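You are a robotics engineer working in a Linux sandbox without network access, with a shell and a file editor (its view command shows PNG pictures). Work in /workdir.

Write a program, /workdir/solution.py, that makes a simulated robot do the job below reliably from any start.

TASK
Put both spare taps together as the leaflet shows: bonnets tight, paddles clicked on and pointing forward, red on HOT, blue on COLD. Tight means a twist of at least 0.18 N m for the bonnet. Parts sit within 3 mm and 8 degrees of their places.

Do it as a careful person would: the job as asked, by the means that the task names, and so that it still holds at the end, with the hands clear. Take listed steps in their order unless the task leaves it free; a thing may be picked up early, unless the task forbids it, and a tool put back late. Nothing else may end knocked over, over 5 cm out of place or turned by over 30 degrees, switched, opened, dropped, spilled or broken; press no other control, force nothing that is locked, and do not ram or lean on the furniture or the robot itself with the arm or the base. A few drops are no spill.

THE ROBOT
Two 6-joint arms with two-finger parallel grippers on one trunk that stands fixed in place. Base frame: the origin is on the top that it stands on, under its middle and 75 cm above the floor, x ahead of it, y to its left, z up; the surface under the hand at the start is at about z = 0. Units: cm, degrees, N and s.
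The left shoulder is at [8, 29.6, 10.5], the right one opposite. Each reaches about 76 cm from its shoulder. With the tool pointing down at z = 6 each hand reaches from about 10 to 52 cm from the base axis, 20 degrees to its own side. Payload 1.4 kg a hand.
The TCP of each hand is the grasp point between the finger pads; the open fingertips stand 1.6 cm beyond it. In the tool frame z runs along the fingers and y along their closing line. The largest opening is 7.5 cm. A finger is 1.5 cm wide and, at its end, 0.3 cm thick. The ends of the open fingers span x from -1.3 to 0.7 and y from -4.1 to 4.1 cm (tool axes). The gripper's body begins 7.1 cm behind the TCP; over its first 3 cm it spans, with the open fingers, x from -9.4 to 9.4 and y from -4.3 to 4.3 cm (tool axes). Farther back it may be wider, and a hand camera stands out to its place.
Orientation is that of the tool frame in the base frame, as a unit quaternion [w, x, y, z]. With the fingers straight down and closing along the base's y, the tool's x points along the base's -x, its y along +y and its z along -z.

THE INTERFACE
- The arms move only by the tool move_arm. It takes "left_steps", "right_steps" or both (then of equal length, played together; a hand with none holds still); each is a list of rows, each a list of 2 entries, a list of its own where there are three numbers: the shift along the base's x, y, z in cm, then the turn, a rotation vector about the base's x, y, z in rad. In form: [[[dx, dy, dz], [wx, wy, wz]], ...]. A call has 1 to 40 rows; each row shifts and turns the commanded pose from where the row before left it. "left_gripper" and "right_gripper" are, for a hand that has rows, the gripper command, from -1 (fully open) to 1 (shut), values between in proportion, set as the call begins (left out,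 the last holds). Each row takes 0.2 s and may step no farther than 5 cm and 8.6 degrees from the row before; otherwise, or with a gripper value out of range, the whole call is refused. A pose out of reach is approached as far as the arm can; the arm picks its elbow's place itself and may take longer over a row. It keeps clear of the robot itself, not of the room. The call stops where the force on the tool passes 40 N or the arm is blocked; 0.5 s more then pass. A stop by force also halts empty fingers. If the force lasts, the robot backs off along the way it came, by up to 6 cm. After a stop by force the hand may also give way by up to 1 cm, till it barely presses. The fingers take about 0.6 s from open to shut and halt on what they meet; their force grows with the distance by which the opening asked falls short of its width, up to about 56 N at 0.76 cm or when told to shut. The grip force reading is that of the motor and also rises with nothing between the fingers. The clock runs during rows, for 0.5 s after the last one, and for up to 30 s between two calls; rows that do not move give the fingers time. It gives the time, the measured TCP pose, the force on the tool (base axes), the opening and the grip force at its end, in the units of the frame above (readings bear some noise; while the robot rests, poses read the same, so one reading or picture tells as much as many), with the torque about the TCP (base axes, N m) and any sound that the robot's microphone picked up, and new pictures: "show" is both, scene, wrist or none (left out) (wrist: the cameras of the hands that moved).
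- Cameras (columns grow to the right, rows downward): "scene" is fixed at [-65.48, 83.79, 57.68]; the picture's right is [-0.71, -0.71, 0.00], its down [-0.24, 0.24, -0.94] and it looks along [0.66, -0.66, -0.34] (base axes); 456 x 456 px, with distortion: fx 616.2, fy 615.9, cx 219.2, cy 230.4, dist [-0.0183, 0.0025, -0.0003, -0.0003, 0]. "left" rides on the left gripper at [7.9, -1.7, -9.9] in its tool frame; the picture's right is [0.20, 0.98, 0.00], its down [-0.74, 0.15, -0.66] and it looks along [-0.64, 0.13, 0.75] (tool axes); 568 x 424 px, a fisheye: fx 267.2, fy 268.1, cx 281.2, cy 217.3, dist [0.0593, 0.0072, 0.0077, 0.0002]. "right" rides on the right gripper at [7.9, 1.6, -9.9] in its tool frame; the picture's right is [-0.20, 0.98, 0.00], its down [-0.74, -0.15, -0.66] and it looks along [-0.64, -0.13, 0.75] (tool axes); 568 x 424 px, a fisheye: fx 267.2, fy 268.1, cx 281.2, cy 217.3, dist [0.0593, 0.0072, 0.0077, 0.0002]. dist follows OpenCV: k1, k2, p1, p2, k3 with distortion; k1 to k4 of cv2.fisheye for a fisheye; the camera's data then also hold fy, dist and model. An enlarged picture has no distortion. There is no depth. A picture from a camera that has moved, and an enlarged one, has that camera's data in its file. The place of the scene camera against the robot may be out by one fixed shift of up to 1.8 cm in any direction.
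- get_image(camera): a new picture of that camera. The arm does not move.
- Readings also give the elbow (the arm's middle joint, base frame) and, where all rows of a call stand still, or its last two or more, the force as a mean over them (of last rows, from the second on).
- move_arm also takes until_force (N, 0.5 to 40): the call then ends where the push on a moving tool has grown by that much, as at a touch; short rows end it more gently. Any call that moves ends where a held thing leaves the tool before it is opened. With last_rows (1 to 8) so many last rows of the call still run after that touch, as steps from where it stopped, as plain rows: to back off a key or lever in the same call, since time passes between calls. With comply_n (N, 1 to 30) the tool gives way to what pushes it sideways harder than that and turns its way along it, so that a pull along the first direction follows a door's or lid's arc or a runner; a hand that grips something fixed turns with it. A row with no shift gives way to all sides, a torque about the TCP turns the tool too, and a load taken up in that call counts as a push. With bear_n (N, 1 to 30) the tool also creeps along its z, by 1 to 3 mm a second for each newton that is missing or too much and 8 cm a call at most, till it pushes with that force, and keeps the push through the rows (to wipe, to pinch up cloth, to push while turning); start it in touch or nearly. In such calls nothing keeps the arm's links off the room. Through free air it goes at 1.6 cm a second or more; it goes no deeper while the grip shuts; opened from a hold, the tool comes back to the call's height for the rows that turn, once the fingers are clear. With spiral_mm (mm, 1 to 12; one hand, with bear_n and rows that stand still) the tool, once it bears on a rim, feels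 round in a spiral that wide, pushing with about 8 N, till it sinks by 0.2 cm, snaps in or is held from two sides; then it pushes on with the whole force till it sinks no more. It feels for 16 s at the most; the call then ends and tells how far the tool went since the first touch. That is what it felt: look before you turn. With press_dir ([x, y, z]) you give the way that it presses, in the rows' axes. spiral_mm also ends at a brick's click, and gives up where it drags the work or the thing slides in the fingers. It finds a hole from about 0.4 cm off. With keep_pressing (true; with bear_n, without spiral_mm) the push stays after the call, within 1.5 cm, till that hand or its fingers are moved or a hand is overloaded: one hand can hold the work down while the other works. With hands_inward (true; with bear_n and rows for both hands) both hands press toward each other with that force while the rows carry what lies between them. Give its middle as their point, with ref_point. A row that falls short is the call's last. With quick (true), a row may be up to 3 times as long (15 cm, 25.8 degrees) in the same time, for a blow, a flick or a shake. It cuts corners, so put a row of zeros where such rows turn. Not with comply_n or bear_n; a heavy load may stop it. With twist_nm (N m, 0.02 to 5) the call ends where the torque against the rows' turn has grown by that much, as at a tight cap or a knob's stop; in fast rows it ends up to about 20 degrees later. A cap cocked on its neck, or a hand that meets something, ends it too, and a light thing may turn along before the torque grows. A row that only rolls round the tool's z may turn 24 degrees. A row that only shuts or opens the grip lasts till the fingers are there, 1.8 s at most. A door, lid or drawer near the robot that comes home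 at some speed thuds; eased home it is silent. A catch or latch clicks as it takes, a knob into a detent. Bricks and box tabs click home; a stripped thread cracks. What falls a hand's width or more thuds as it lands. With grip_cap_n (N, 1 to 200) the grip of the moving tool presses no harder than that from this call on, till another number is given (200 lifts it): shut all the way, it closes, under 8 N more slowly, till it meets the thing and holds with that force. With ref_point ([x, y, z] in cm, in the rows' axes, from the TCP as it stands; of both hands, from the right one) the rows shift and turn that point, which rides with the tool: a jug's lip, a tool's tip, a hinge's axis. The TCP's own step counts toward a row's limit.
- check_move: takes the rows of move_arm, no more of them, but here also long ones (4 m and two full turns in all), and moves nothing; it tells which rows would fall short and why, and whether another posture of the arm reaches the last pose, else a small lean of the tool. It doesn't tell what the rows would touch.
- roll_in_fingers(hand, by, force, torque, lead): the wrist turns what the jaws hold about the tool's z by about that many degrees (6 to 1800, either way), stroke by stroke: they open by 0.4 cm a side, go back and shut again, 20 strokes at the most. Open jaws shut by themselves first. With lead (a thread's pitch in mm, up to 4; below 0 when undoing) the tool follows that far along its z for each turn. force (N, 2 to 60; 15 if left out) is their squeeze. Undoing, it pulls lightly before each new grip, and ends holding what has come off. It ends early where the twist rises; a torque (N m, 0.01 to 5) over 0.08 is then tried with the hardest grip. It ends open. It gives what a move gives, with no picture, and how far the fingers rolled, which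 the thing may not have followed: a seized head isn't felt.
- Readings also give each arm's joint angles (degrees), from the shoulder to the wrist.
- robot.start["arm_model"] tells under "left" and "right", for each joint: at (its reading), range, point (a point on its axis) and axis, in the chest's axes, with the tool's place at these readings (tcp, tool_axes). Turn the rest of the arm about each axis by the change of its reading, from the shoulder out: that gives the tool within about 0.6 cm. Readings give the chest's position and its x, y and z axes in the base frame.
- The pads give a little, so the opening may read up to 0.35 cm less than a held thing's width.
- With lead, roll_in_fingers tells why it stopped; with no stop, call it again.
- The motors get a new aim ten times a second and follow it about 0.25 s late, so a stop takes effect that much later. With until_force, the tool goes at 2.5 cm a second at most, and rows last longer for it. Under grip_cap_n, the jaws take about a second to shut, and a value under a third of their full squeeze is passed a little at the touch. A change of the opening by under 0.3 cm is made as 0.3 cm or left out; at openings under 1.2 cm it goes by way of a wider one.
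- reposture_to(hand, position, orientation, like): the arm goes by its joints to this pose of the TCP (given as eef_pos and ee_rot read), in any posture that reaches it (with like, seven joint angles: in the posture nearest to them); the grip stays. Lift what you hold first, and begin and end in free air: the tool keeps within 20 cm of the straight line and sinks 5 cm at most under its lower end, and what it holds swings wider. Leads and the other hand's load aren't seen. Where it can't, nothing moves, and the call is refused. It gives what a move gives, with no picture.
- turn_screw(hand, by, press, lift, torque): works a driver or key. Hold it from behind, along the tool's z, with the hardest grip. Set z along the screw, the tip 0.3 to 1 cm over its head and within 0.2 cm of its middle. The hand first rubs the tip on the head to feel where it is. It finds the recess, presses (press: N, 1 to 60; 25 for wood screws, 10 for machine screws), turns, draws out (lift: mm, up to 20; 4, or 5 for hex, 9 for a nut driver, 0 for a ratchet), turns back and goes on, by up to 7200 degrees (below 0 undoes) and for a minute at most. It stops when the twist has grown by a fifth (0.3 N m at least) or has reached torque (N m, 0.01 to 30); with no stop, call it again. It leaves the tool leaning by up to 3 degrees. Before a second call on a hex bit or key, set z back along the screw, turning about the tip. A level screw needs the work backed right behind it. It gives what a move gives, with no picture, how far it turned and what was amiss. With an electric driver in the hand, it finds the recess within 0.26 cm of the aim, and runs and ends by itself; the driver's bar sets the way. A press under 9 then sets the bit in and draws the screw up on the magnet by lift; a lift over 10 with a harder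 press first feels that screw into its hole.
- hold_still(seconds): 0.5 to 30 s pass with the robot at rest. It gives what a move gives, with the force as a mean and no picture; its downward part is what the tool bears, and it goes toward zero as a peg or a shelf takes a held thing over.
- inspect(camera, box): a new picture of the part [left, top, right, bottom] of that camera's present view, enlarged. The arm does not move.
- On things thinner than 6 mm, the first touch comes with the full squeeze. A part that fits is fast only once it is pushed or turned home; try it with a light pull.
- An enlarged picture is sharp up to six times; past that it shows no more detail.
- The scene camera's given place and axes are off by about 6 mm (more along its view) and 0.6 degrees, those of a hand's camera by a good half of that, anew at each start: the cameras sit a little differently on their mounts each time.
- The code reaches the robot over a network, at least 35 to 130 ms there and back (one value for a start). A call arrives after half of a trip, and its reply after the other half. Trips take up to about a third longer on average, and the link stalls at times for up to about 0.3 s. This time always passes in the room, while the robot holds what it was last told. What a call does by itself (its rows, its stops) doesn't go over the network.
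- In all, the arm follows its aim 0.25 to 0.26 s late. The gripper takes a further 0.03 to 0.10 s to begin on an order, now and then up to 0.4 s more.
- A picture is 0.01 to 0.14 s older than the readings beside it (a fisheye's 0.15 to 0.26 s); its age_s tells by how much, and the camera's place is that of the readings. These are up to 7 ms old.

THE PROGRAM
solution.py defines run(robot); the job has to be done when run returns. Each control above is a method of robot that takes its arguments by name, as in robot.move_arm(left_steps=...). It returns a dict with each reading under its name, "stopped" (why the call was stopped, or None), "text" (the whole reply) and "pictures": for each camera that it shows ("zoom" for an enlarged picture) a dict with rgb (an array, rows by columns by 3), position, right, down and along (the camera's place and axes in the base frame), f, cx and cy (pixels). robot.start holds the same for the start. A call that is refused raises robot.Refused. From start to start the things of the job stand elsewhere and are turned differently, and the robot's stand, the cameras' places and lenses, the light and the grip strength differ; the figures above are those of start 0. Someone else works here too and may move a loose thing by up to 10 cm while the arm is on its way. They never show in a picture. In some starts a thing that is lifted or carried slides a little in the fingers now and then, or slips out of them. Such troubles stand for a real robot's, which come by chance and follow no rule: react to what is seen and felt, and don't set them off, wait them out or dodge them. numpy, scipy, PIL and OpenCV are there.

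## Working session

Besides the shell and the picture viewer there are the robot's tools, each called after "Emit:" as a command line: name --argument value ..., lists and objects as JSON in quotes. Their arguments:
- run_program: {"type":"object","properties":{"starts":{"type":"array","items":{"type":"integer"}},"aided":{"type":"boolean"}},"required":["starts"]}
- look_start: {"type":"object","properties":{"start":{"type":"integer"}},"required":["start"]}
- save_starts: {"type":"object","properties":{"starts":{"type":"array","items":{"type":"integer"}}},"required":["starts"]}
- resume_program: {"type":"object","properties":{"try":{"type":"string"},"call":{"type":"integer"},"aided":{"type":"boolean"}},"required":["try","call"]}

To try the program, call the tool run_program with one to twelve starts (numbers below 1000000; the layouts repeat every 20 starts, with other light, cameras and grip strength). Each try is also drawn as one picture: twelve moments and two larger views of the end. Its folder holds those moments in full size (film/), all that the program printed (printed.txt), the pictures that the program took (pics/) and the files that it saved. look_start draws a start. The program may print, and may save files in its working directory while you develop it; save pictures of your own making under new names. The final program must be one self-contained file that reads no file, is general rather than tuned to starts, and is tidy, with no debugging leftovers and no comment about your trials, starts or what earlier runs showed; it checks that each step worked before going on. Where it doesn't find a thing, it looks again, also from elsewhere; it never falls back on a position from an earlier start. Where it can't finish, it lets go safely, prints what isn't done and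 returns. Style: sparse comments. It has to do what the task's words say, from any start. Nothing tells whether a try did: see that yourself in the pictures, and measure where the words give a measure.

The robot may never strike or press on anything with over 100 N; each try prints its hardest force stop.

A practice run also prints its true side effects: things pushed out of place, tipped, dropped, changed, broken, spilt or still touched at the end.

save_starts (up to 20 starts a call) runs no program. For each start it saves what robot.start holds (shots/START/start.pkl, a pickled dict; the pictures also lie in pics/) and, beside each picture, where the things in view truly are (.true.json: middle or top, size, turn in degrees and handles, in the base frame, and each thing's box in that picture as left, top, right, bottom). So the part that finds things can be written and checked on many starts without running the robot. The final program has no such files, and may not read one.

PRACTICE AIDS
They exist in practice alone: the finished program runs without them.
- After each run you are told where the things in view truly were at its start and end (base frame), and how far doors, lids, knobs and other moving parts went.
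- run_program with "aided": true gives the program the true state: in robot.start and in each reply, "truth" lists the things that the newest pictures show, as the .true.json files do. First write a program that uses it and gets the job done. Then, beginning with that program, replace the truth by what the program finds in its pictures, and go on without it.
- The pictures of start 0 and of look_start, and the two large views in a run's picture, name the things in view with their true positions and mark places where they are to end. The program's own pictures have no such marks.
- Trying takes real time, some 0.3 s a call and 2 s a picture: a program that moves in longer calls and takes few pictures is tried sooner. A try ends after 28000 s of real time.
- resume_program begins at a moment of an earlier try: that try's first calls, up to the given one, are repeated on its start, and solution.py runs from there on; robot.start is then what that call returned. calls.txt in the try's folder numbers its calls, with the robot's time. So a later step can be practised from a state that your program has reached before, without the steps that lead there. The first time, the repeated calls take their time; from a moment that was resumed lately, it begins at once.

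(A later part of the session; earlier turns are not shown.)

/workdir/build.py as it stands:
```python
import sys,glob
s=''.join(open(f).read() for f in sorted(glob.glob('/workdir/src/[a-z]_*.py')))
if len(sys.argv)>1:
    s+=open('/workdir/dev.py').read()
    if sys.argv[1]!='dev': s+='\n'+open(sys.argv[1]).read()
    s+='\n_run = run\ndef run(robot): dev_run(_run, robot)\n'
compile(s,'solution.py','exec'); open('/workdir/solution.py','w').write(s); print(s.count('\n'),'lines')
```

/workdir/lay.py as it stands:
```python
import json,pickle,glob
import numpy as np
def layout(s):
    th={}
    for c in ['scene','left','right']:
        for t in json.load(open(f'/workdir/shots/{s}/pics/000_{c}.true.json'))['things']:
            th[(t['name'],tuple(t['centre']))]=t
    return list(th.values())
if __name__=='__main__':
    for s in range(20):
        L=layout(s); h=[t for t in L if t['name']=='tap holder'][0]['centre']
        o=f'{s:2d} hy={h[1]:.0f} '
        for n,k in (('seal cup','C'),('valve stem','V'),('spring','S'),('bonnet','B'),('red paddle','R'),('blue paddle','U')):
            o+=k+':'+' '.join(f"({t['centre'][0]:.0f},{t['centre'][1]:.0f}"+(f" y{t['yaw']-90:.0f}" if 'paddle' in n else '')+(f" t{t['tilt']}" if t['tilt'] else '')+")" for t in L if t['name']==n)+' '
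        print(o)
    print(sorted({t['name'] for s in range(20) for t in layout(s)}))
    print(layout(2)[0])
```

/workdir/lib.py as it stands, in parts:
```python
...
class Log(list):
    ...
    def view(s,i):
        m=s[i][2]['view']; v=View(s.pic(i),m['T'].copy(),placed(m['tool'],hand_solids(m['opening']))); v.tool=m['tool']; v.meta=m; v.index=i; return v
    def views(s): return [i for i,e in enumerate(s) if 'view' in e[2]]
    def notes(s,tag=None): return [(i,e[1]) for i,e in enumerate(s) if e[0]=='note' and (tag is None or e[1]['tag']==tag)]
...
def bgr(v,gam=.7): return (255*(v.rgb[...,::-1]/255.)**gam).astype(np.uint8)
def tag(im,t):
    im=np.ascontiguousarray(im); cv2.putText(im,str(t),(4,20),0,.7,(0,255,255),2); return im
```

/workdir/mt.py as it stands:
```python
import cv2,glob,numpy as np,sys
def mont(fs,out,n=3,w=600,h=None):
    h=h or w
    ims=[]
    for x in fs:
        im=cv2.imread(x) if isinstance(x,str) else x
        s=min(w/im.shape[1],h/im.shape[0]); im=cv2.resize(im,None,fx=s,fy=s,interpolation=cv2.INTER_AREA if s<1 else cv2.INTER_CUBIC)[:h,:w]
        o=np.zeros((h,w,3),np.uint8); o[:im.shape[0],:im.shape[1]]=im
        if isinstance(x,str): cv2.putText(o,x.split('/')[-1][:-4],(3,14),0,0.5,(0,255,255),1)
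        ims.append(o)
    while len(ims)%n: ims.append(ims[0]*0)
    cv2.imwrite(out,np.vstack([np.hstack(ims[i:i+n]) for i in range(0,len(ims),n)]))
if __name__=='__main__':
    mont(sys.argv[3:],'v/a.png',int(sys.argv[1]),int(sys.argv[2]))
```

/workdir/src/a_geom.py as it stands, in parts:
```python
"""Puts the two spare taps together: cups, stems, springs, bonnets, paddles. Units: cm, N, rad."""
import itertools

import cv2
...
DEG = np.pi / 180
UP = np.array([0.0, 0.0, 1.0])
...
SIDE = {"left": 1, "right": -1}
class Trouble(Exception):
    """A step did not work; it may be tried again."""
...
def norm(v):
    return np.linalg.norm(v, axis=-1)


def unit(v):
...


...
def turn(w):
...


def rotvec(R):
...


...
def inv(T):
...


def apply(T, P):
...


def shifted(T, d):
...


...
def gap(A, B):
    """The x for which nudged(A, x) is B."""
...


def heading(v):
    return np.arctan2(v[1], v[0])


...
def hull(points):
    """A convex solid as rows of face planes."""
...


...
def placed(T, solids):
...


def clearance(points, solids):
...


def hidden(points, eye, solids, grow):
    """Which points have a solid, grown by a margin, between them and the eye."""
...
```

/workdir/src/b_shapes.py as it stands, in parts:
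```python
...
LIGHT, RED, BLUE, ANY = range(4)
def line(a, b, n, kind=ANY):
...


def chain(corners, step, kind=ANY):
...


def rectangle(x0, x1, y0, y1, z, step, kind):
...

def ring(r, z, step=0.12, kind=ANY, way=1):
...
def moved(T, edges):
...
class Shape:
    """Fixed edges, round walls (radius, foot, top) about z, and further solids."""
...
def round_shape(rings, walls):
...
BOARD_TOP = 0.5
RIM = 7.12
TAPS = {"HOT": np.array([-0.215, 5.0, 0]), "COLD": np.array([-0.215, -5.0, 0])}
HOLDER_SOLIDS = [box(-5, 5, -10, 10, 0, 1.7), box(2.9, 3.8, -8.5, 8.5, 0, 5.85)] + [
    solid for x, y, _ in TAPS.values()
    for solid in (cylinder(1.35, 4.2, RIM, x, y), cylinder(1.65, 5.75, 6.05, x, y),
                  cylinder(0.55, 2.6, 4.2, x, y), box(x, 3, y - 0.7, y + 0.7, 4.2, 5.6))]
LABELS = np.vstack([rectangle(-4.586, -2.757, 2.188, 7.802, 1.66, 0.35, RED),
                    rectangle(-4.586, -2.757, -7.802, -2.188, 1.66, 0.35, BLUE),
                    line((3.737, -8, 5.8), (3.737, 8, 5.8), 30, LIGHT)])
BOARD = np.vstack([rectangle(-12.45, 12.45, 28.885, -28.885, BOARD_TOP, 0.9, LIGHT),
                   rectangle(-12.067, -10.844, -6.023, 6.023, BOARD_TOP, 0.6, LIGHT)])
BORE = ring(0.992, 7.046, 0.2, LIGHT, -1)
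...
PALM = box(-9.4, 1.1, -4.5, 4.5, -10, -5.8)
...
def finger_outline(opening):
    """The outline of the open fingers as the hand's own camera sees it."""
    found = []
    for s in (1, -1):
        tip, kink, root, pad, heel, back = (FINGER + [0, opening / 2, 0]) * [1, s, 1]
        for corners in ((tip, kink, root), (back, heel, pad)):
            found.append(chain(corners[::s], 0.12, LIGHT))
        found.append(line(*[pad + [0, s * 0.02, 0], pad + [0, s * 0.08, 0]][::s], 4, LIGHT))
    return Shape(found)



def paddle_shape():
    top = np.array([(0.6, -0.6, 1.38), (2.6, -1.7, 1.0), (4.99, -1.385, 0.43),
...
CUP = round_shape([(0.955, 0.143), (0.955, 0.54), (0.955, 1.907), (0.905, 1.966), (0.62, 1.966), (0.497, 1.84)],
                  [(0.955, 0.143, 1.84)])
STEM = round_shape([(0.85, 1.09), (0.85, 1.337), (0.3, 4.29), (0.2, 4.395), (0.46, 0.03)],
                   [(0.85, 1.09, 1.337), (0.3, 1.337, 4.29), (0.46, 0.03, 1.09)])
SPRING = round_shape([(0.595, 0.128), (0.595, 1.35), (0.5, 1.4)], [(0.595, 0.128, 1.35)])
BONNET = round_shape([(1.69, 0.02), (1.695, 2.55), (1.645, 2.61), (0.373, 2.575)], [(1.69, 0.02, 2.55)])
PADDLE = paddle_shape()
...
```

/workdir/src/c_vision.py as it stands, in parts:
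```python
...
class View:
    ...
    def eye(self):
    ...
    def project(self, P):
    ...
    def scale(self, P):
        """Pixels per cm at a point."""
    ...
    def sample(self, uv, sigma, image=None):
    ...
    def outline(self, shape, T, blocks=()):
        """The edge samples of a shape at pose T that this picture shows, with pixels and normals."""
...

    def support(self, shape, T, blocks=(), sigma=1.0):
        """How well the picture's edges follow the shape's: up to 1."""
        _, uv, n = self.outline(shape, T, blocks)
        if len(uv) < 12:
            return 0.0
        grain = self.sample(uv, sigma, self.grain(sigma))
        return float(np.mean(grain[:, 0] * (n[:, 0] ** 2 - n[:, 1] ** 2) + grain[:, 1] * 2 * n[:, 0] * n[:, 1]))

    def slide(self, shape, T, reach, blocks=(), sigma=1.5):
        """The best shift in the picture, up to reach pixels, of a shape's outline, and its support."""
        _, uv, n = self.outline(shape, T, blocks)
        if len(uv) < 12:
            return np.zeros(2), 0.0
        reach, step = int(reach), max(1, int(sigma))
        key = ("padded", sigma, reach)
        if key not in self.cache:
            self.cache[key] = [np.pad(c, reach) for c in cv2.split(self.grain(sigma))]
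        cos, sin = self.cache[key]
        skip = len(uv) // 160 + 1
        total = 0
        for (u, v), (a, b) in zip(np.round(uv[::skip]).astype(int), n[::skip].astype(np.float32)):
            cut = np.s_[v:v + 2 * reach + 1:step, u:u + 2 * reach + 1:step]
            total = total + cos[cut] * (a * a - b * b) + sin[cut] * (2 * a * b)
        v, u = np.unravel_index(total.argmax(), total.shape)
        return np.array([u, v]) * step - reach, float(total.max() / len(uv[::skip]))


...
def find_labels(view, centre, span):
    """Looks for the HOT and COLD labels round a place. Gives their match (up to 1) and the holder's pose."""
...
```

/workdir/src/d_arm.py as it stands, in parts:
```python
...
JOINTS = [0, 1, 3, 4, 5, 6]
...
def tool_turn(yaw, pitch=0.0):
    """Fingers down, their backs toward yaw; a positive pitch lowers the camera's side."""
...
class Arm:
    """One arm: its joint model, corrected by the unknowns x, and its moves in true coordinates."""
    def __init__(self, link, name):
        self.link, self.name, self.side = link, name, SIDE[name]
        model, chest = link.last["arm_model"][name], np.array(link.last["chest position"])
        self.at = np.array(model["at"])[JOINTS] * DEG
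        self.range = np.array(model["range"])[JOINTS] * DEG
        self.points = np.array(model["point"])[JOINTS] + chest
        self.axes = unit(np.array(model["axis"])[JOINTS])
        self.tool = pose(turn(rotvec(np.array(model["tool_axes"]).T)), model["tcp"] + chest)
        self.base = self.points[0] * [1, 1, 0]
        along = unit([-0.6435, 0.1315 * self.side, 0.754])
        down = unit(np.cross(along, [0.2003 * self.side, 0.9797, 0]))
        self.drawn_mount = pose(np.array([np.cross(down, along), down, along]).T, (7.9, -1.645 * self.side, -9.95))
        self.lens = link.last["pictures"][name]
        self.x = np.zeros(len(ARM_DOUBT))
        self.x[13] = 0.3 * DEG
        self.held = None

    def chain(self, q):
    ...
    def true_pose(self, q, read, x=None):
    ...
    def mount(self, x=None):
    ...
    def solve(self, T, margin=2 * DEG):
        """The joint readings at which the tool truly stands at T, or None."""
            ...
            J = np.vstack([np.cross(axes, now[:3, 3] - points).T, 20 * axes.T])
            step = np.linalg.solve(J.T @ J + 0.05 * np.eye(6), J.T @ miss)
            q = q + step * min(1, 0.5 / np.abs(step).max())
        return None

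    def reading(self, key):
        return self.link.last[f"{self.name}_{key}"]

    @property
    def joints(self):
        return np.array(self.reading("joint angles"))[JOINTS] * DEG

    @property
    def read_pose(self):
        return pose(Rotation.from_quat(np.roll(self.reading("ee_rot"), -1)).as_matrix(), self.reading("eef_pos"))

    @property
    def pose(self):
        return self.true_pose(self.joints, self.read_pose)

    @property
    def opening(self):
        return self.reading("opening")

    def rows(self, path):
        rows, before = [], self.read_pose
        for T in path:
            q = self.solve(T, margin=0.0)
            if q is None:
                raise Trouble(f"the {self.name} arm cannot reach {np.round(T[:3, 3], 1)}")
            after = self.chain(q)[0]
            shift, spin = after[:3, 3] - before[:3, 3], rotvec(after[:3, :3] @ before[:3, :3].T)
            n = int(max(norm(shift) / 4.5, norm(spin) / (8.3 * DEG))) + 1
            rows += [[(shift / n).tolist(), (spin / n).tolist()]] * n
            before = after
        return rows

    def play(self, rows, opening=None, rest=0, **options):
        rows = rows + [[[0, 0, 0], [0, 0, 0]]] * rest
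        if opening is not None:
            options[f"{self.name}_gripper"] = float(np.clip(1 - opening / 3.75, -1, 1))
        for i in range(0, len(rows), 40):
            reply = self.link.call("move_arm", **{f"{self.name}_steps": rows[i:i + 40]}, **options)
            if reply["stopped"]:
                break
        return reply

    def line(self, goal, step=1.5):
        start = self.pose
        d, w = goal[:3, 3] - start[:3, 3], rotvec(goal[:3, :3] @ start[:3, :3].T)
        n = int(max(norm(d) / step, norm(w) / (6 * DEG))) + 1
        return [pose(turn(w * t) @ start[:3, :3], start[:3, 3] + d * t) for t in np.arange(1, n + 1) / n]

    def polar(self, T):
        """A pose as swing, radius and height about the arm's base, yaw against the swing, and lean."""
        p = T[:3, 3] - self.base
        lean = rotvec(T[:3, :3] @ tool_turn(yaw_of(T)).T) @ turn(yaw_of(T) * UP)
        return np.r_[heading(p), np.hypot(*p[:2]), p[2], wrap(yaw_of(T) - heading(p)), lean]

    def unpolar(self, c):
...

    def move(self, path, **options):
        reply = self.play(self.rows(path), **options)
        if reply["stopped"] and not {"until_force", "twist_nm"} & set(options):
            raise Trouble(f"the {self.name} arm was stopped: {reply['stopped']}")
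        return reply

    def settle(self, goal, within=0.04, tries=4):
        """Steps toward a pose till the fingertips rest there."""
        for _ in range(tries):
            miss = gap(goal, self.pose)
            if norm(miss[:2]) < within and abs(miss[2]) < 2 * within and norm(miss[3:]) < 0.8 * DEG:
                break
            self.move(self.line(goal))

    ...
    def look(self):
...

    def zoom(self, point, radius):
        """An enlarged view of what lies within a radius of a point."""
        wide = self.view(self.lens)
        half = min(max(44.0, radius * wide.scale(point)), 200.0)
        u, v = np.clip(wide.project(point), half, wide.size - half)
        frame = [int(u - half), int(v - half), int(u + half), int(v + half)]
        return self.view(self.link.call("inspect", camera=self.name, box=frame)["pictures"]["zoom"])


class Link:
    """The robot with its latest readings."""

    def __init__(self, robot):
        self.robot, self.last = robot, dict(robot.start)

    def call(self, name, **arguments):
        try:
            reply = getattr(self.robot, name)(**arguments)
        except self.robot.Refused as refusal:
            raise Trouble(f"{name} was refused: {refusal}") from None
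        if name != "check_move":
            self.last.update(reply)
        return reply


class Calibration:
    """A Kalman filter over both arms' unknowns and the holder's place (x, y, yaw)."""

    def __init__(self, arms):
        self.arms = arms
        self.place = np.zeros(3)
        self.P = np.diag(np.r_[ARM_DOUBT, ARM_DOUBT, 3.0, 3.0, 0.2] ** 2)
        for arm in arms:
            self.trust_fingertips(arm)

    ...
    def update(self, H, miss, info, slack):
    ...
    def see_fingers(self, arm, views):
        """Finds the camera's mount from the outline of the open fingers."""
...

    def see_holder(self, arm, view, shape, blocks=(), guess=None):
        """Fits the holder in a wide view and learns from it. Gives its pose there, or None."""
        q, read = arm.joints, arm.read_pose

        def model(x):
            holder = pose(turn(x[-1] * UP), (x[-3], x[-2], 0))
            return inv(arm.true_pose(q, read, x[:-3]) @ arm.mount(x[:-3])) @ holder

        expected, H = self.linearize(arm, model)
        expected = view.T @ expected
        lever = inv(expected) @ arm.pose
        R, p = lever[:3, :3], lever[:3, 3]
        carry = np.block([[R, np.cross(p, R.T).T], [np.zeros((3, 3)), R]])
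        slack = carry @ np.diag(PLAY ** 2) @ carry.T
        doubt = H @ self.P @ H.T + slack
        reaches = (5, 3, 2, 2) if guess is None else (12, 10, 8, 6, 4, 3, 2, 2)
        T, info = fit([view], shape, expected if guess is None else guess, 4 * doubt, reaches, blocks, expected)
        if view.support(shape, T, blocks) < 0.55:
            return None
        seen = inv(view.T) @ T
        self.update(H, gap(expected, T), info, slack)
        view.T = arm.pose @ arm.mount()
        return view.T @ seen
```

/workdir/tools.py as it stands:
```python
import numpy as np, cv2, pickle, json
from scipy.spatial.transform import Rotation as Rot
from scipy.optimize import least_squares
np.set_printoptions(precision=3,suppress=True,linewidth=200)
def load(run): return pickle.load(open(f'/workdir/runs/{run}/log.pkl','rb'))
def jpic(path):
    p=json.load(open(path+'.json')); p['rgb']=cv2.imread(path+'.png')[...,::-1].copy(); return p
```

```bash
cd /workdir; rm -f v/a.png; python3 - <<'E'
from lib import *
L=Log('011_start24')
n=[i for i,d in L.notes('part') if d['kind']=='spring'][0]
ii=[i for i in L.views() if L[i][0]=='inspect' and i>n][:10]
print(ii)
mont([tag(bgr(L.view(i)),i) for i in ii[:8]],'v/a.png',4,480)
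E
```

```text
[44, 50, 56, 59, 62, 68, 71, 73, 75, 78]
```

View /workdir/v/a.png

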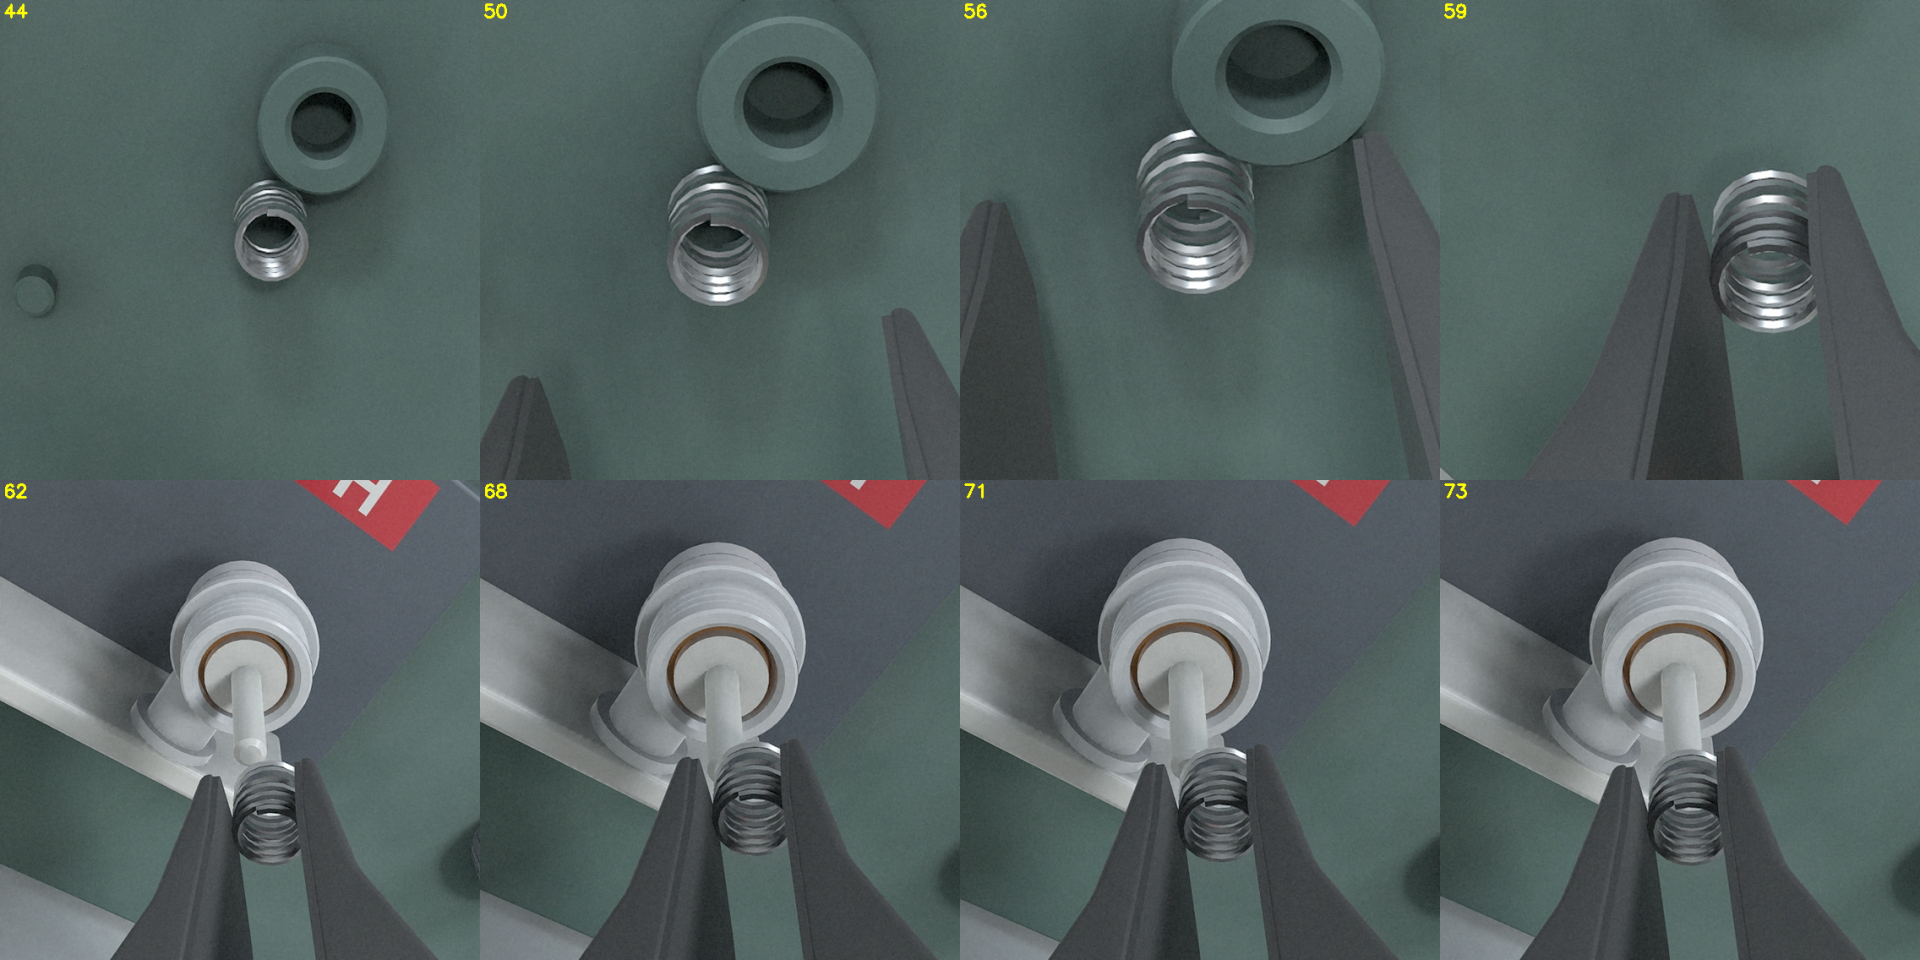

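```bash
cd /workdir; python3 - <<'E'
import re
s=open('src/a_geom.py').read()
s=s.replace('import itertools\n','import functools\nimport itertools\n')
open('src/a_geom.py','w').write(s)

s=open('src/b_shapes.py').read()
s=s.replace('''    return Shape(found)



def paddle''','''    return Shape(found)


def paddle''')
s+='''SOCKET = round_shape([(1.0, 0.0), (1.0, 0.83), (0.93, 0.9), (0.6, 0.9), (0.5, 0.8)], [(1.0, 0.0, 0.83)])
PEG = round_shape([(0.3, 0.0), (0.3, 0.8)], [(0.3, 0.0, 0.8)])
'''
open('src/b_shapes.py','w').write(s)

s=open('src/c_vision.py').read()
old=s[s.index('    def support('):s.index('    def slide(')]
new='''    def agreement(self, shape, T, blocks=(), sigma=1.0):
        """For each edge sample of a shape, how well the picture follows it: up to 1."""
        _, uv, n = self.outline(shape, T, blocks)
        if len(uv) < 12:
            return np.zeros(1)
        grain = self.sample(uv, sigma, self.grain(sigma))
        return grain[:, 0] * (n[:, 0] ** 2 - n[:, 1] ** 2) + grain[:, 1] * 2 * n[:, 0] * n[:, 1]

    def support(self, shape, T, blocks=(), sigma=1.0):
        return float(self.agreement(shape, T, blocks, sigma).mean())

'''
s=s.replace(old,new)
open('src/c_vision.py','w').write(s)

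s=open('src/d_arm.py').read()
old=s[s.index('    def rows('):s.index('    def play(')]
new='''    def command(self, T):
        """The pose to ask for so that the tool truly stands at T."""
        q = self.solve(T, margin=0.0)
        if q is None:
            raise Trouble(f"the {self.name} arm cannot reach {np.round(T[:3, 3], 1)}")
        return self.chain(q)[0]

    def steps(self, commands):
        pairs = zip([self.read_pose] + commands, commands)
        return [(b[:3, 3] - a[:3, 3], rotvec(b[:3, :3] @ a[:3, :3].T)) for a, b in pairs]

    def rows(self, path):
        rows = []
        for shift, spin in self.steps([self.command(T) for T in path]):
            n = int(max(norm(shift) / 4.5, norm(spin) / (8.3 * DEG))) + 1
            rows += [[(shift / n).tolist(), (spin / n).tolist()]] * n
        return rows

    def spares_itself(self, path):
        """Asks the robot whether a path, and the room round its end, is clear of its own body."""
        if min(self.polar(T)[1] for T in path) > 20:
            return True
        end = shifted(path[-1], -self.x[20:23])
        inward = unit((self.base - end[:3, 3]) * [1, 1, 0])
        around = [shifted(end, 0.7 * (inward + s * np.cross(UP, inward))) for s in (1, -1)]
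        commands = [self.command(T) for T in path[::-1][::len(path) // 30 + 1][::-1]] + around
        rows = [[shift.tolist(), spin.tolist()] for shift, spin in self.steps(commands)]
        return "body" not in self.link.call("check_move", **{f"{self.name}_steps": rows})["text"]

'''
s=s.replace(old,new)
old=s[s.index('    def move('):s.index('    def settle(')]
new='''    def move(self, path, **options):
        reply = self.play(self.rows(path), **options)
        if reply["stopped"]:
            if "asked" not in reply["stopped"]:
                raise Trouble(f"the {self.name} arm was {reply['stopped']}")
        elif "bear_n" not in options and norm(self.pose[:3, 3] - path[-1][:3, 3]) > 2.0:
            raise Trouble(f"the {self.name} arm fell short")
        return reply

'''
s=s.replace(old,new)
old=s[s.index('    def zoom('):s.index('class Link')]
new='''    def enlarge(self, frame):
        return self.view(self.link.call("inspect", camera=self.name, box=frame)["pictures"]["zoom"])

    def zoom(self, point, radius):
        """An enlarged view of what lies within a radius of a point."""
        wide = self.view(self.lens)
        half = min(max(44.0, radius * wide.scale(point)), 110.0)
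        u, v = np.clip(wide.project(point), half, wide.size - half)
        return self.enlarge([int(u - half), int(v - half), int(u + half), int(v + half)])


'''
s=s.replace(old,new)
s=s.replace('''    @property
    def holder(self):
        return pose(turn(self.place[2] * UP), (*self.place[:2], 0))
''','''    @property
    def board(self):
        return pose(turn(self.place[2] * UP), (*self.place[:2], 0))

    def fix_board(self):
        """From now on the board stays where it is reckoned to be, and the arms' unknowns take up the rest."""
        self.P = self.P - self.P[:, -3:] @ np.linalg.solve(self.P[-3:, -3:], self.P[-3:])
''')
s=s.replace("and the holder's place (x, y, yaw)","and the board's place (x, y, yaw)")
s=s.replace('''    def see_holder(self, arm, view, shape, blocks=(), guess=None):
        """Fits the holder in a wide view and learns from it. Gives its pose there, or None."""''','''    def see_board(self, arm, view, shape, blocks=(), guess=None):
        """Fits the board's landmarks in a wide view and learns from them. Tells whether they fitted."""''')
s=s.replace('''            holder = pose(turn(x[-1] * UP), (x[-3], x[-2], 0))
            return inv(arm.true_pose(q, read, x[:-3]) @ arm.mount(x[:-3])) @ holder''','''            board = pose(turn(x[-1] * UP), (x[-3], x[-2], 0))
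            return inv(arm.true_pose(q, read, x[:-3]) @ arm.mount(x[:-3])) @ board''')
old=s[s.index('        if view.support(shape, T, blocks) < 0.55:'):]
new='''        agreement = view.agreement(shape, T, blocks)
        if len(agreement) < 25 or agreement.mean() < 0.55:
            return False
        self.update(H, gap(expected, T), info, slack)
        view.T = arm.pose @ arm.mount()
        return True
'''
s=s.replace(old,new)
open('src/d_arm.py','w').write(s)
E
cat > src/e_scene.py <<'E'

# ---------------------------------------------------------------- the scene

def skin(walls):
    """Points all over round walls."""
    return np.vstack([ring(r, z, 0.3)[:, :3] for r, z0, z1 in walls for z in np.linspace(z0, z1, int((z1 - z0) / 0.6) + 2)])


class Kind:
    """A sort of thing. Heights count from its foot; leans are those of its axis in the ways that it can rest."""

    def __init__(self, name, shape, tint, leans=(0,), width=0.0, tips=0.0, waist=0.0, force=0, entry=0.0, seat=0.0):
        self.name, self.shape, self.tint = name, shape, tint
        self.leans = np.array(leans) * DEG
        self.width, self.tips, self.waist, self.force = width, tips, waist, force
        self.entry, self.seat = entry, seat
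        self.round = shape is not PADDLE
        edges = shape.fixed[:, :3]
        self.height = edges[:, 2].max()
        self.middle = (edges.min(0) + edges.max(0)) / 2
        self.radius = norm(edges - self.middle).max()
        self.skin = np.vstack([skin(shape.walls), edges[::3], (0, 0, 0)])
        self.gape = max(2.2, width + 1.3)

    def resting(self, R, point):
        """Its pose, turned by R, with its middle over a point and its lowest spot at that point's height."""
        return pose(R, point - np.r_[(R @ self.middle)[:2], (self.skin @ R[2]).min()])

    def postures(self, leans, step=15 * DEG):
        for lean in leans:
            standing = self.round and abs(np.sin(lean)) < 0.1
            span = np.pi if self.name == "spring" else 2 * np.pi
            for yaw in [0.0] if standing else np.arange(0, span - 0.01, step):
                yield turn(yaw * UP) @ turn([0, lean, 0])


KINDS = {kind.name: kind for kind in (
    Kind("seal cup", CUP, "orange", (0, 90, 180), width=1.9, tips=1.15, waist=1.1, force=4, entry=RIM, seat=4.7),
    Kind("valve stem", STEM, "plain", (0, 100.6), width=0.6, tips=2.7, waist=2.9, force=15, entry=RIM, seat=5.55),
    Kind("spring", SPRING, "plain", (0, 90), width=1.2, tips=0.55, waist=0.8, force=8, entry=9.95, seat=6.87),
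    Kind("bonnet", BONNET, "plain", (0, 90, 180), width=3.35, tips=0.85, waist=1.4, force=25, entry=9.95, seat=6.02),
    Kind("red paddle", PADDLE, "red", (0, 164.4), width=1.8, tips=0.25, waist=0.8, force=50, entry=9.95, seat=8.7),
    Kind("blue paddle", PADDLE, "blue", (0, 164.4), width=1.8, tips=0.25, waist=0.8, force=50, entry=9.95, seat=8.7),
    Kind("socket", SOCKET, "green"),
    Kind("peg", PEG, "green"))}


class Thing:
    def __init__(self, kind, T, score=1.0):
        self.kind, self.T, self.score = kind, T, score

    @property
    def middle(self):
        return apply(self.T, self.kind.middle)

    @property
    def solids(self):
        return placed(self.T, self.kind.shape.solids)


HOLDER_SKIN = np.vstack(
    [rectangle(-5, 5, -10, 10, z, 0.5, ANY)[:, :3] for z in (1.0, 1.7)]
    + [rectangle(2.9, 3.8, -8.5, 8.5, z, 0.5, ANY)[:, :3] for z in np.linspace(2.5, 5.85, 5)]
    + [at + np.vstack([skin([(1.35, 4.2, RIM), (1.65, 5.75, 6.05), (0.55, 2.6, 4.2)]),
                       rectangle(1.3, 3, -0.7, 0.7, 5.6, 0.4, ANY)[:, :3]]) for at in TAPS.values()])
CAMERA = np.array([(7.9 - 0.65 * a + 0.76 * b, y, -9.95 + 0.76 * a + 0.65 * b)
                   for a in (1.0, -2.6) for b in (1.4, -1.4) for y in (3.3, -3.3)])
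STALK = np.array(list(itertools.product((-7.5, 0), (-2.9, 2.9), (-10, -15))))
PALM_CORNERS = np.array(list(itertools.product((-9.4, 1.1), (-4.5, 4.5), (-10, -4.85))))
BODY = [PALM, hull(CAMERA), hull(np.vstack([STALK, CAMERA[4:]]))]
# Behind the board and beside it stand things that the arms must keep off (board's axes).
FAR_LIMIT, SIDE_LIMIT = 14.7, -62.0


@functools.cache
def finger_sweep(narrow, wide):
    return [hull(np.vstack([(np.array(p) + [0, o / 2, 0]) * [1, s, 1] for o in (narrow, wide)]))
            for p in FINGER_PARTS for s in (1, -1)]


class Scene:
    """What is known to stand on the table."""

    def __init__(self, calibration):
        self.calibration = calibration
        self.holder_on_board = np.eye(4)
        self.things = []
        self.fitted = {name: [] for name in TAPS}

    @property
    def board(self):
        return self.calibration.board

    @property
    def holder(self):
        return self.board @ self.holder_on_board

    def tap(self, name):
        return self.holder @ pose(p=TAPS[name])

    def seat(self, kind, name, height=None):
        return self.tap(name) @ pose(turn(np.pi * UP), (0, 0, kind.seat if height is None else height))

    def built(self):
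        return [Thing(kind, self.seat(kind, name)) for name in TAPS for kind in self.fitted[name]]

    def landmarks(self):
        on_holder = np.vstack([LABELS] + [moved(pose(p=at), BORE) for name, at in TAPS.items() if not self.fitted[name]])
        return Shape([BOARD, moved(self.holder_on_board, on_holder)], solids=placed(self.holder_on_board, HOLDER_SOLIDS[1:]))

    def blocks(self):
        """The holder and what is fitted to it, as solids."""
        return placed(self.holder, HOLDER_SOLIDS) + [s for thing in self.built() for s in thing.solids]

    def obstacles(self, skip=None):
        things = [t for t in self.things + self.built() if t is not skip]
        return np.vstack([apply(self.holder, HOLDER_SKIN)] + [apply(t.T, t.kind.skin) for t in things])

    def floor(self, points, grow=0.0):
        on_board = np.all(np.abs(apply(inv(self.board), points)[..., :2]) < np.add((12.5, 28.95), grow), -1)
        on_holder = np.all(np.abs(apply(inv(self.holder), points)[..., :2]) < np.add((5, 10), grow), -1)
        return np.where(on_holder, 1.7, BOARD_TOP * on_board)

    def grounded(self, point):
        return np.r_[point[:2], self.floor(point)]

    def room(self, arm, T, points, fingers, load=()):
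        """The least clearance of a hand at T, and of its load, from the points, the floor and the limits."""
        wrist = apply(T, (-4.4, 0, -16.6))
        across = unit(np.cross(UP, wrist - arm.base))
        motor = wrist + 9.3 * unit(np.cross(T[:3, 2], across))
        corners = np.vstack([apply(T, np.vstack([PALM_CORNERS, CAMERA])),
                             [motor + 3 * d for d in (across, -across, T[:3, 2], -T[:3, 2])]])
        local = apply(inv(self.board), corners)
        bounds = min(FAR_LIMIT - local[:, 0].max(), local[:, 1].min() - SIDE_LIMIT,
                     (corners[:, 2] - self.floor(corners, 0.5)).min() - 0.3)
        near = apply(inv(T), points)
        near = near[(np.abs(near[:, 1]) < 7) & (np.abs(near[:, 0]) < 13) & (near[:, 2] < 8)]
        if not len(near):
            return min(bounds, 2.0)
        return min(bounds, 2.0, clearance(near, [*fingers, *load]), clearance(near, BODY) - 0.4)
E
cat > src/f_plan.py <<'E'

# ---------------------------------------------------------------- planning

class Planner:
    """Chooses paths, grasps and places to put a part down."""

    def __init__(self, scene, arms):
        self.scene, self.arms = scene, arms

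    def route(self, arm, goal, opening):
        """A clear path to a pose, as low as the things on the way allow."""
        start, points, fingers = arm.pose, self.scene.obstacles(), finger_sweep(0.0, round(opening, 1))
        load, hang = [], 1.7
        if arm.held:
            load, hang = arm.held.solids, max(hang, apply(arm.held.T, arm.held.kind.skin)[:, 2].max())
        ends = [self.scene.room(arm, T, points, fingers, load) for T in (start, goal)]
        for tuck, level in itertools.product((0, 6, -5, 12), (7, 9.5, 12.5)):
            path = self.lifted(arm, start, goal, level + hang, tuck)
            needed = [min(1.0, *(end - 0.1 + 0.15 * norm(T[:3, 3] - E[:3, 3]) for end, E in zip(ends, (start, goal))))
                      for T in path]
            if path and all(self.scene.room(arm, T, points, fingers, load) >= n for T, n in zip(path, needed)):
                if arm.spares_itself(path):
                    return path
        raise Trouble(f"the {arm.name} arm finds no clear way")

    def lifted(self, arm, start, goal, z, tuck):
        """The arc between two poses, raised toward a height as far as the arm reaches, and tucked in halfway."""
        arc, path = [start] + arm.arc(start, goal), []
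        if norm(goal[:2, 3] - start[:2, 3]) < 2.5 and not tuck:
            z = 0.0
        for i, T in enumerate(arc):
            bulge = np.sin(np.pi * i / (len(arc) - 1)) ** 2
            T = arm.unpolar(arm.polar(T) - bulge * np.r_[0, tuck, 0, 0, 0, 8 * DEG * (tuck > 0), 0])
            rises = np.r_[np.arange(z - T[2, 3], 0, -0.8), 0]
            T = next((U for U in (shifted(T, d * UP) for d in rises) if arm.solve(U, DEG / 2) is not None), None)
            if T is None:
                return []
            path.append(T)
        return between(start, path[0]) + path[1:] + between(path[-1], goal)

    def lookout(self, arm, point, roll=0.0):
        """A pose from which the hand's camera sees a point clear of the fingers."""
        yaw, points = heading(point - arm.base) + roll, self.scene.obstacles()
        for pitch, z in itertools.product(np.array([0, 12, 24, 36]) * DEG, (16, 14)):
            R = tool_turn(yaw, pitch)
            lens = R @ arm.drawn_mount[:3, 3]
            reach = (z + lens[2]) * np.tan(pitch + 20 * DEG)
            c = arm.polar(pose(R, np.r_[point[:2] - reach * np.array([np.cos(yaw), np.sin(yaw)]) - lens[:2], z]))
            T = arm.unpolar(np.r_[c[0], max(c[1], 20.5), c[2:]])
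            if c[1] < 31 and arm.solve(T) is not None and self.scene.room(arm, T, points, finger_sweep(0.0, 7.5)) > 1:
                return T
        return None
E
cat > src/h_job.py <<'E'

# ---------------------------------------------------------------- the job

FRAMES = ([88, 2, 296, 210], [272, 2, 480, 210])


class Job:
    def __init__(self, robot):
        self.link = Link(robot)
        self.arms = [Arm(self.link, name) for name in ("right", "left")]
        self.calibration = Calibration(self.arms)
        self.scene = Scene(self.calibration)
        self.planner = Planner(self.scene, self.arms)
        self.sightings = {arm: 0 for arm in self.arms}

    def perch(self, arm, swing, radius=21.0, z=16.0):
        """An upright pose, swung by so many degrees toward the other arm."""
        return arm.unpolar(np.r_[-arm.side * swing * DEG, radius, z, 0, 0, 0, 0])

    def park(self, arm):
        goal = self.perch(arm, -10, z=14.5)
        if norm(arm.pose[:3, 3] - goal[:3, 3]) > 3:
            arm.move(self.planner.route(arm, goal, arm.opening))

    def travel(self, arm, goal, opening=None):
        for other in self.arms:
            if other is not arm:
                self.park(other)
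        arm.move(self.planner.route(arm, goal, max(arm.opening, opening or 0)), opening=opening)

    def learn(self, arm):
        """Corrects the arm's model by a look at the board."""
        view, guess = arm.look(), None
        if self.sightings[arm] < 2:
            known = any(self.sightings.values())
            match, guess = find_labels(view, *((self.scene.board[:2, 3], (5, 5)) if known else ((28, -5), (12, 35))))
            if match < 0.5:
                return False
            if not known:
                self.calibration.place = np.r_[guess[:2, 3], heading(guess[:3, 0])]
        blocks = placed(arm.pose, arm.held.solids) if arm.held else []
        fitted = self.calibration.see_board(arm, view, self.scene.landmarks(), blocks, guess)
        self.sightings[arm] += fitted
        return fitted

    def check_camera(self, arm):
        """Finds how the camera sits on the hand, with the table behind the open fingers."""
        for swing in (-10, 10, -25, 25):
            arm.move(arm.arc(arm.pose, self.perch(arm, swing, z=14.5)), opening=7.5)
            views = [arm.look()] + [arm.zoom(apply(arm.pose, (0, s * 3.75, 0.3)), 2.4) for s in (1, -1)]
            if self.calibration.see_fingers(arm, views) > 0.4:
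                return
        raise Trouble(f"the {arm.name} camera does not show the fingers")

    def find_board(self):
        for arm in self.arms:
            for swing in (45, 20, 65, -5, -25):
                arm.move(arm.arc(arm.pose, self.perch(arm, swing)))
                if self.learn(arm):
                    return
            arm.move(arm.arc(arm.pose, self.perch(arm, -10, z=14.5)))
        raise Trouble("the tap holder is nowhere to be seen")

    def calibrate(self):
        for arm in self.arms:
            self.check_camera(arm)
        self.find_board()
        for arm in self.arms:
            for y, roll in ((0, 0), (3, 35), (-3, -35), (0, 15), (5, -15), (-5, 0)):
                goal = self.planner.lookout(arm, apply(self.scene.holder, (-3.5, y, 0)), roll * DEG)
                if goal is not None and self.sightings[arm] < 3:
                    self.travel(arm, goal)
                    self.learn(arm)
        self.calibration.fix_board()

    def sweep(self, cells):
        """Yields enlarged views till they have covered the cells, as far as the cameras can."""
        options = []
        for arm, swing, radius in itertools.product(self.arms, range(-45, 91, 15), (20.5, 28)):
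            T = self.perch(arm, swing, radius, 16 if radius < 25 else 14.5)
            if arm.solve(T) is not None and self.scene.room(arm, T, self.scene.obstacles(), finger_sweep(0.0, 7.5)) > 1:
                view = arm.view(arm.lens, T)
                uv = view.project(cells)
                shown = ~hidden(cells, view.eye, view.blocks + self.scene.blocks(), 0.4)
                options.append((arm, T, [shown & np.all((uv > np.add(f[:2], 12)) & (uv < np.subtract(f[2:], 12)), 1) for f in FRAMES]))
        unseen, chosen = np.ones(len(cells), bool), []
        while options:
            arm, T, covers = max(options, key=lambda option: (np.any(option[2], 0) & unseen).sum())
            frames = [f for f, cover in zip(FRAMES, covers) if (cover & unseen).sum() > 2]
            if not frames:
                break
            chosen.append((arm, T, frames))
            unseen &= ~np.any(covers, 0)
        chosen.sort(key=lambda c: (-c[0].side, c[0].polar(c[1])[0]))
        for arm, T, frames in chosen:
            self.travel(arm, T, 7.5)
            self.learn(arm)
            for frame in frames:
                yield arm.enlarge(frame)

    def zone(self):
        x, y = np.meshgrid(np.arange(-15, 13.5, 1.5), np.arange(-33, 41, 1.5))
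        cells = apply(self.scene.board, np.c_[x.ravel(), y.ravel(), np.full(x.size, 1.2)])
        return cells[self.scene.floor(cells, 0.5) < 1]


def run(robot):
    job = Job(robot)
    job.calibrate()
    for view in job.sweep(job.zone()):
        pass
    print(job.calibration.place, job.sightings.values(), job.link.last["time_s"])
E
python3 - <<'E'
s=open('/workdir/src/d_arm.py').read()
old=s[s.index('    def line(self'):s.index('    def polar(')]
s=s.replace(old,'''    def line(self, goal):
        return between(self.pose, goal)

''')
s=s.replace("        self.held = None\n","        self.held = None  # a Thing, in the tool's axes\n")
open('/workdir/src/d_arm.py','w').write(s)
s=open('/workdir/src/a_geom.py').read()
s=s.replace('''def heading(v):''','''def between(start, goal):
    """Poses along the straight way to a goal."""
    d, w = goal[:3, 3] - start[:3, 3], rotvec(goal[:3, :3] @ start[:3, :3].T)
    n = int(max(norm(d) / 1.5, norm(w) / (6 * DEG))) + 1
    return [pose(turn(w * t) @ start[:3, :3], start[:3, 3] + d * t) for t in np.arange(1, n + 1) / n]


def heading(v):''')
open('/workdir/src/a_geom.py','w').write(s)
E
python3 build.py dev
```

```text
1092 lines
```

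```bash
cd /workdir; cat > fake.py <<'E'
from lib import *
from lay import layout
np.set_printoptions(precision=2,suppress=True,linewidth=200)
class Fake:
    class Refused(Exception): pass
    def __init__(s,n):
        s.start=pickle.load(open(f'/workdir/shots/{n}/start.pkl','rb')); s.state={k:v for k,v in s.start.items()}; s.t=0
        lk=Link(s); s.m={h:Arm(lk,h) for h in SIDE}; s.lk=lk
        for a in s.m.values(): a.x[:]=0
        s.checks=0
    def move_arm(s,**k):
        for h,a in s.m.items():
            if h+'_steps' in k:
                T=a.read_pose
                for d,w in k[h+'_steps']:
                    assert norm(d)<=5 and norm(w)<=8.6*DEG
                    T=pose(turn(w)@T[:3,:3],T[:3,3]+d); s.t+=.2
                q=a.solve(T,-0.01); assert q is not None
                j=np.zeros(7); j[JOINTS]=q/DEG
                s.lk.last.update({h+'_joint angles':j,h+'_eef_pos':T[:3,3],h+'_ee_rot':np.roll(Rotation.from_matrix(T[:3,:3]).as_quat(),1)})
                if h+'_gripper' in k: s.lk.last[h+'_opening']=(1-k[h+'_gripper'])*3.75
        s.t+=.6; s.lk.last['time_s']=round(s.t,1)
        return dict(s.lk.last,stopped=None,text='')
    def check_move(s,**k):
        s.checks+=1
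        for h,a in s.m.items():
            if h+'_steps' in k:
                T=a.read_pose; assert len(k[h+'_steps'])<=40
                for d,w in k[h+'_steps']:
                    T=pose(turn(w)@T[:3,:3],T[:3,3]+d)
                    c=apply(T,(7.9,-1.6*a.side,-9.95))-a.base; w=apply(T,(-4.4,0,-16.6))-a.base; u=unit(w*[1,1,0])
                    if c@u<9.2 and abs(np.cross(u,c)[2])<5.5 and c[2]<22 or np.hypot(*c[:2])<6.5: return dict(text="body")
        return dict(text='every row is in reach')
    def inspect(s,camera,box): return dict(s.lk.last,pictures={'zoom':s.start['pictures'][camera]})
    def get_image(s,camera): return dict(s.lk.last,pictures={camera:s.start['pictures'][camera]})
E
cat > t11.py <<'E'
from fake import *
import time
for n in (1,4,12,14,18):
    r=Fake(n); j=Job(r); hy=[t for t in layout(n) if t['name']=='tap holder'][0]['centre'][1]
    j.calibration.place=np.r_[28.5,hy,0]; t0=time.time()
    def learn(a):
        j.sightings[a]+=1; print('   ',a.name,(a.polar(a.pose)/[DEG,1,1,DEG,DEG,DEG,DEG]).round(0)); return True
    j.learn=learn
    j.calibration.see_fingers=lambda *a:1
    j.calibrate(); print('sweep')
    print(n,len(list(j.sweep(j.zone()))),r.t,time.time()-t0,r.checks)
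E
python3 t11.py
```

```text
    right [45. 21. 16. -0. -0. -0. -0.]
    right [ 56.  27.  16.   3.  -0. -24.   0.]
    right [ 40.  29.  16.  57.   0. -36.  -0.]
    left [-53.  29.  16.  -3.   0. -12.  -0.]
    left [-52.  29.  16.  34.   0.   0.   0.]
    left [-45.  30.  16. -48.   0. -24.  -0.]
sweep
    left [-45.  20.  16.   0.   0.  -0.  -0.]
    left [-30.  20.  16.   0.   0.  -0.   0.]
    left [-0. 20. 16.  0. -0. -0. -0.]
    left [15. 20. 16.  0. -0. -0. -0.]
    left [30. 20. 16.  0. -0. -0.  0.]
    left [45. 20. 16.  0. -0. -0.  0.]
    right [-30.  20.  16.  -0.   0.  -0.   0.]
    right [ 0. 20. 16. -0.  0. -0. -0.]
    right [45. 20. 16. -0. -0. -0.  0.]
    right [45. 28. 14. -0.  0.  0.  0.]
    right [60. 28. 14. -0.  0.  0.  0.]
1 15 55.80000000000019 1.8669672012329102 0
    right [45. 21. 16. -0. -0. -0. -0.]
    right [46. 28. 16.  3.  0.  0.  0.]
    right [ 44.  28.  16.  44.  -0. -12.   0.]
    left [-60.  26.  16.  -4.   0. -36.  -0.]
    left [-79.  27.  16.  53.   0. -36.  -0.]
    left [-69.  26.  16.  21.   0. -36.  -0.]
sweep
    left [-45.  20.  16.   0.   0.  -0.  -0.]
    left [-45.  28.  14.   0.  -0.   0.  -0.]
    left [-15.  20.  16.   0.  -0.  -0.  -0.]
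    left [-0. 20. 16.  0. -0. -0. -0.]
    right [-45.  20.  16.  -0.   0.  -0.  -0.]
    right [-30.  20.  16.  -0.   0.  -0.  -0.]
    right [-15.  20.  16.  -0.   0.  -0.  -0.]
    right [ 0. 20. 16. -0.  0. -0. -0.]
    right [30. 20. 16. -0. -0. -0. -0.]
4 14 45.40000000000007 1.6515088081359863 0
    right [45. 21. 16. -0. -0. -0. -0.]
    right [38. 24. 16.  4. -0. -0.  0.]
    right [42. 27. 16. 40.  0.  0.  0.]
    left [-63.  31.  16.  -3.  -0. -36.   0.]
    left [-80.  31.  16.  50.   0. -36.  -0.]
    left [-71.  31.  16.  20.   0. -36.  -0.]
sweep
    left [-60.  28.  14.  -0.  -0.   0.  -0.]
    left [-45.  28.  14.  -0.  -0.   0.  -0.]
    left [-45.  20.  16.  -0.   0.  -0.  -0.]
    left [-15.  20.  16.  -0.   0.  -0.  -0.]
    right [-45.  28.  14.  -0.  -0.   0.  -0.]
    right [-30.  20.  16.  -0.   0.  -0.   0.]
    right [-15.  20.  16.  -0.   0.  -0.  -0.]
    right [ 0. 20. 16. -0.  0. -0. -0.]
    right [30. 20. 16. -0.  0. -0. -0.]
    right [45. 20. 16. -0. -0. -0. -0.]
12 15 47.0000000000001 2.227602958679199 1
    right [45. 21. 16.  0. -0. -0.  0.]
    right [15. 20. 16.  5. -0. -0.  0.]
    right [22. 21. 16. 41. -0. -0.  0.]
sweep
    left [-75.  20.  16.  -0.   0.  -0.  -0.]
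    left [-45.  28.  14.  -0.  -0.   0.  -0.]
    left [-15.  20.  16.  -0.   0.  -0.   0.]
    left [ 0. 20. 16. -0. -0. -0.  0.]
    right [-45.  28.  14.   0.  -0.   0.  -0.]
    right [-30.  20.  16.   0.   0.  -0.  -0.]
    right [-15.  20.  16.   0.   0.  -0.  -0.]
    right [-0. 20. 16.  0.  0. -0.  0.]
    right [15. 20. 16.  0. -0. -0. -0.]
    right [30. 20. 16.  0. -0. -0. -0.]
    right [60. 28. 14. -0.  0.  0.  0.]
14 17 41.000000000000036 1.764094591140747 0
    right [45. 21. 16.  0. -0. -0. -0.]
    right [ 62.  30.  16.   3.   0. -36.  -0.]
    right [ 80.  30.  16. -51.  -0. -36.   0.]
    left [-40.  25.  16.  -4.   0.  -0.  -0.]
    left [-37.  22.  16.  34.  -0.  -0.   0.]
    left [-43.  28.  16. -40.  -0.   0.  -0.]
sweep
    left [-60.  20.  16.  -0.   0.  -0.  -0.]
    left [-45.  28.  14.   0.  -0.   0.  -0.]
    left [-30.  20.  16.  -0.   0.  -0.  -0.]
    left [ 0. 20. 16. -0. -0. -0. -0.]
    left [15. 20. 16. -0. -0. -0.  0.]
    left [30. 20. 16. -0. -0. -0. -0.]
    left [45. 28. 14.  0.  0.  0.  0.]
    right [-0. 20. 16.  0.  0. -0. -0.]
    right [15. 20. 16.  0. -0. -0. -0.]
    right [45. 28. 14.  0.  0.  0.  0.]
    right [75. 20. 16.  0. -0. -0.  0.]
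    right [90. 28. 14.  0.  0.  0.  0.]
18 16 55.00000000000018 2.041785717010498 0
```

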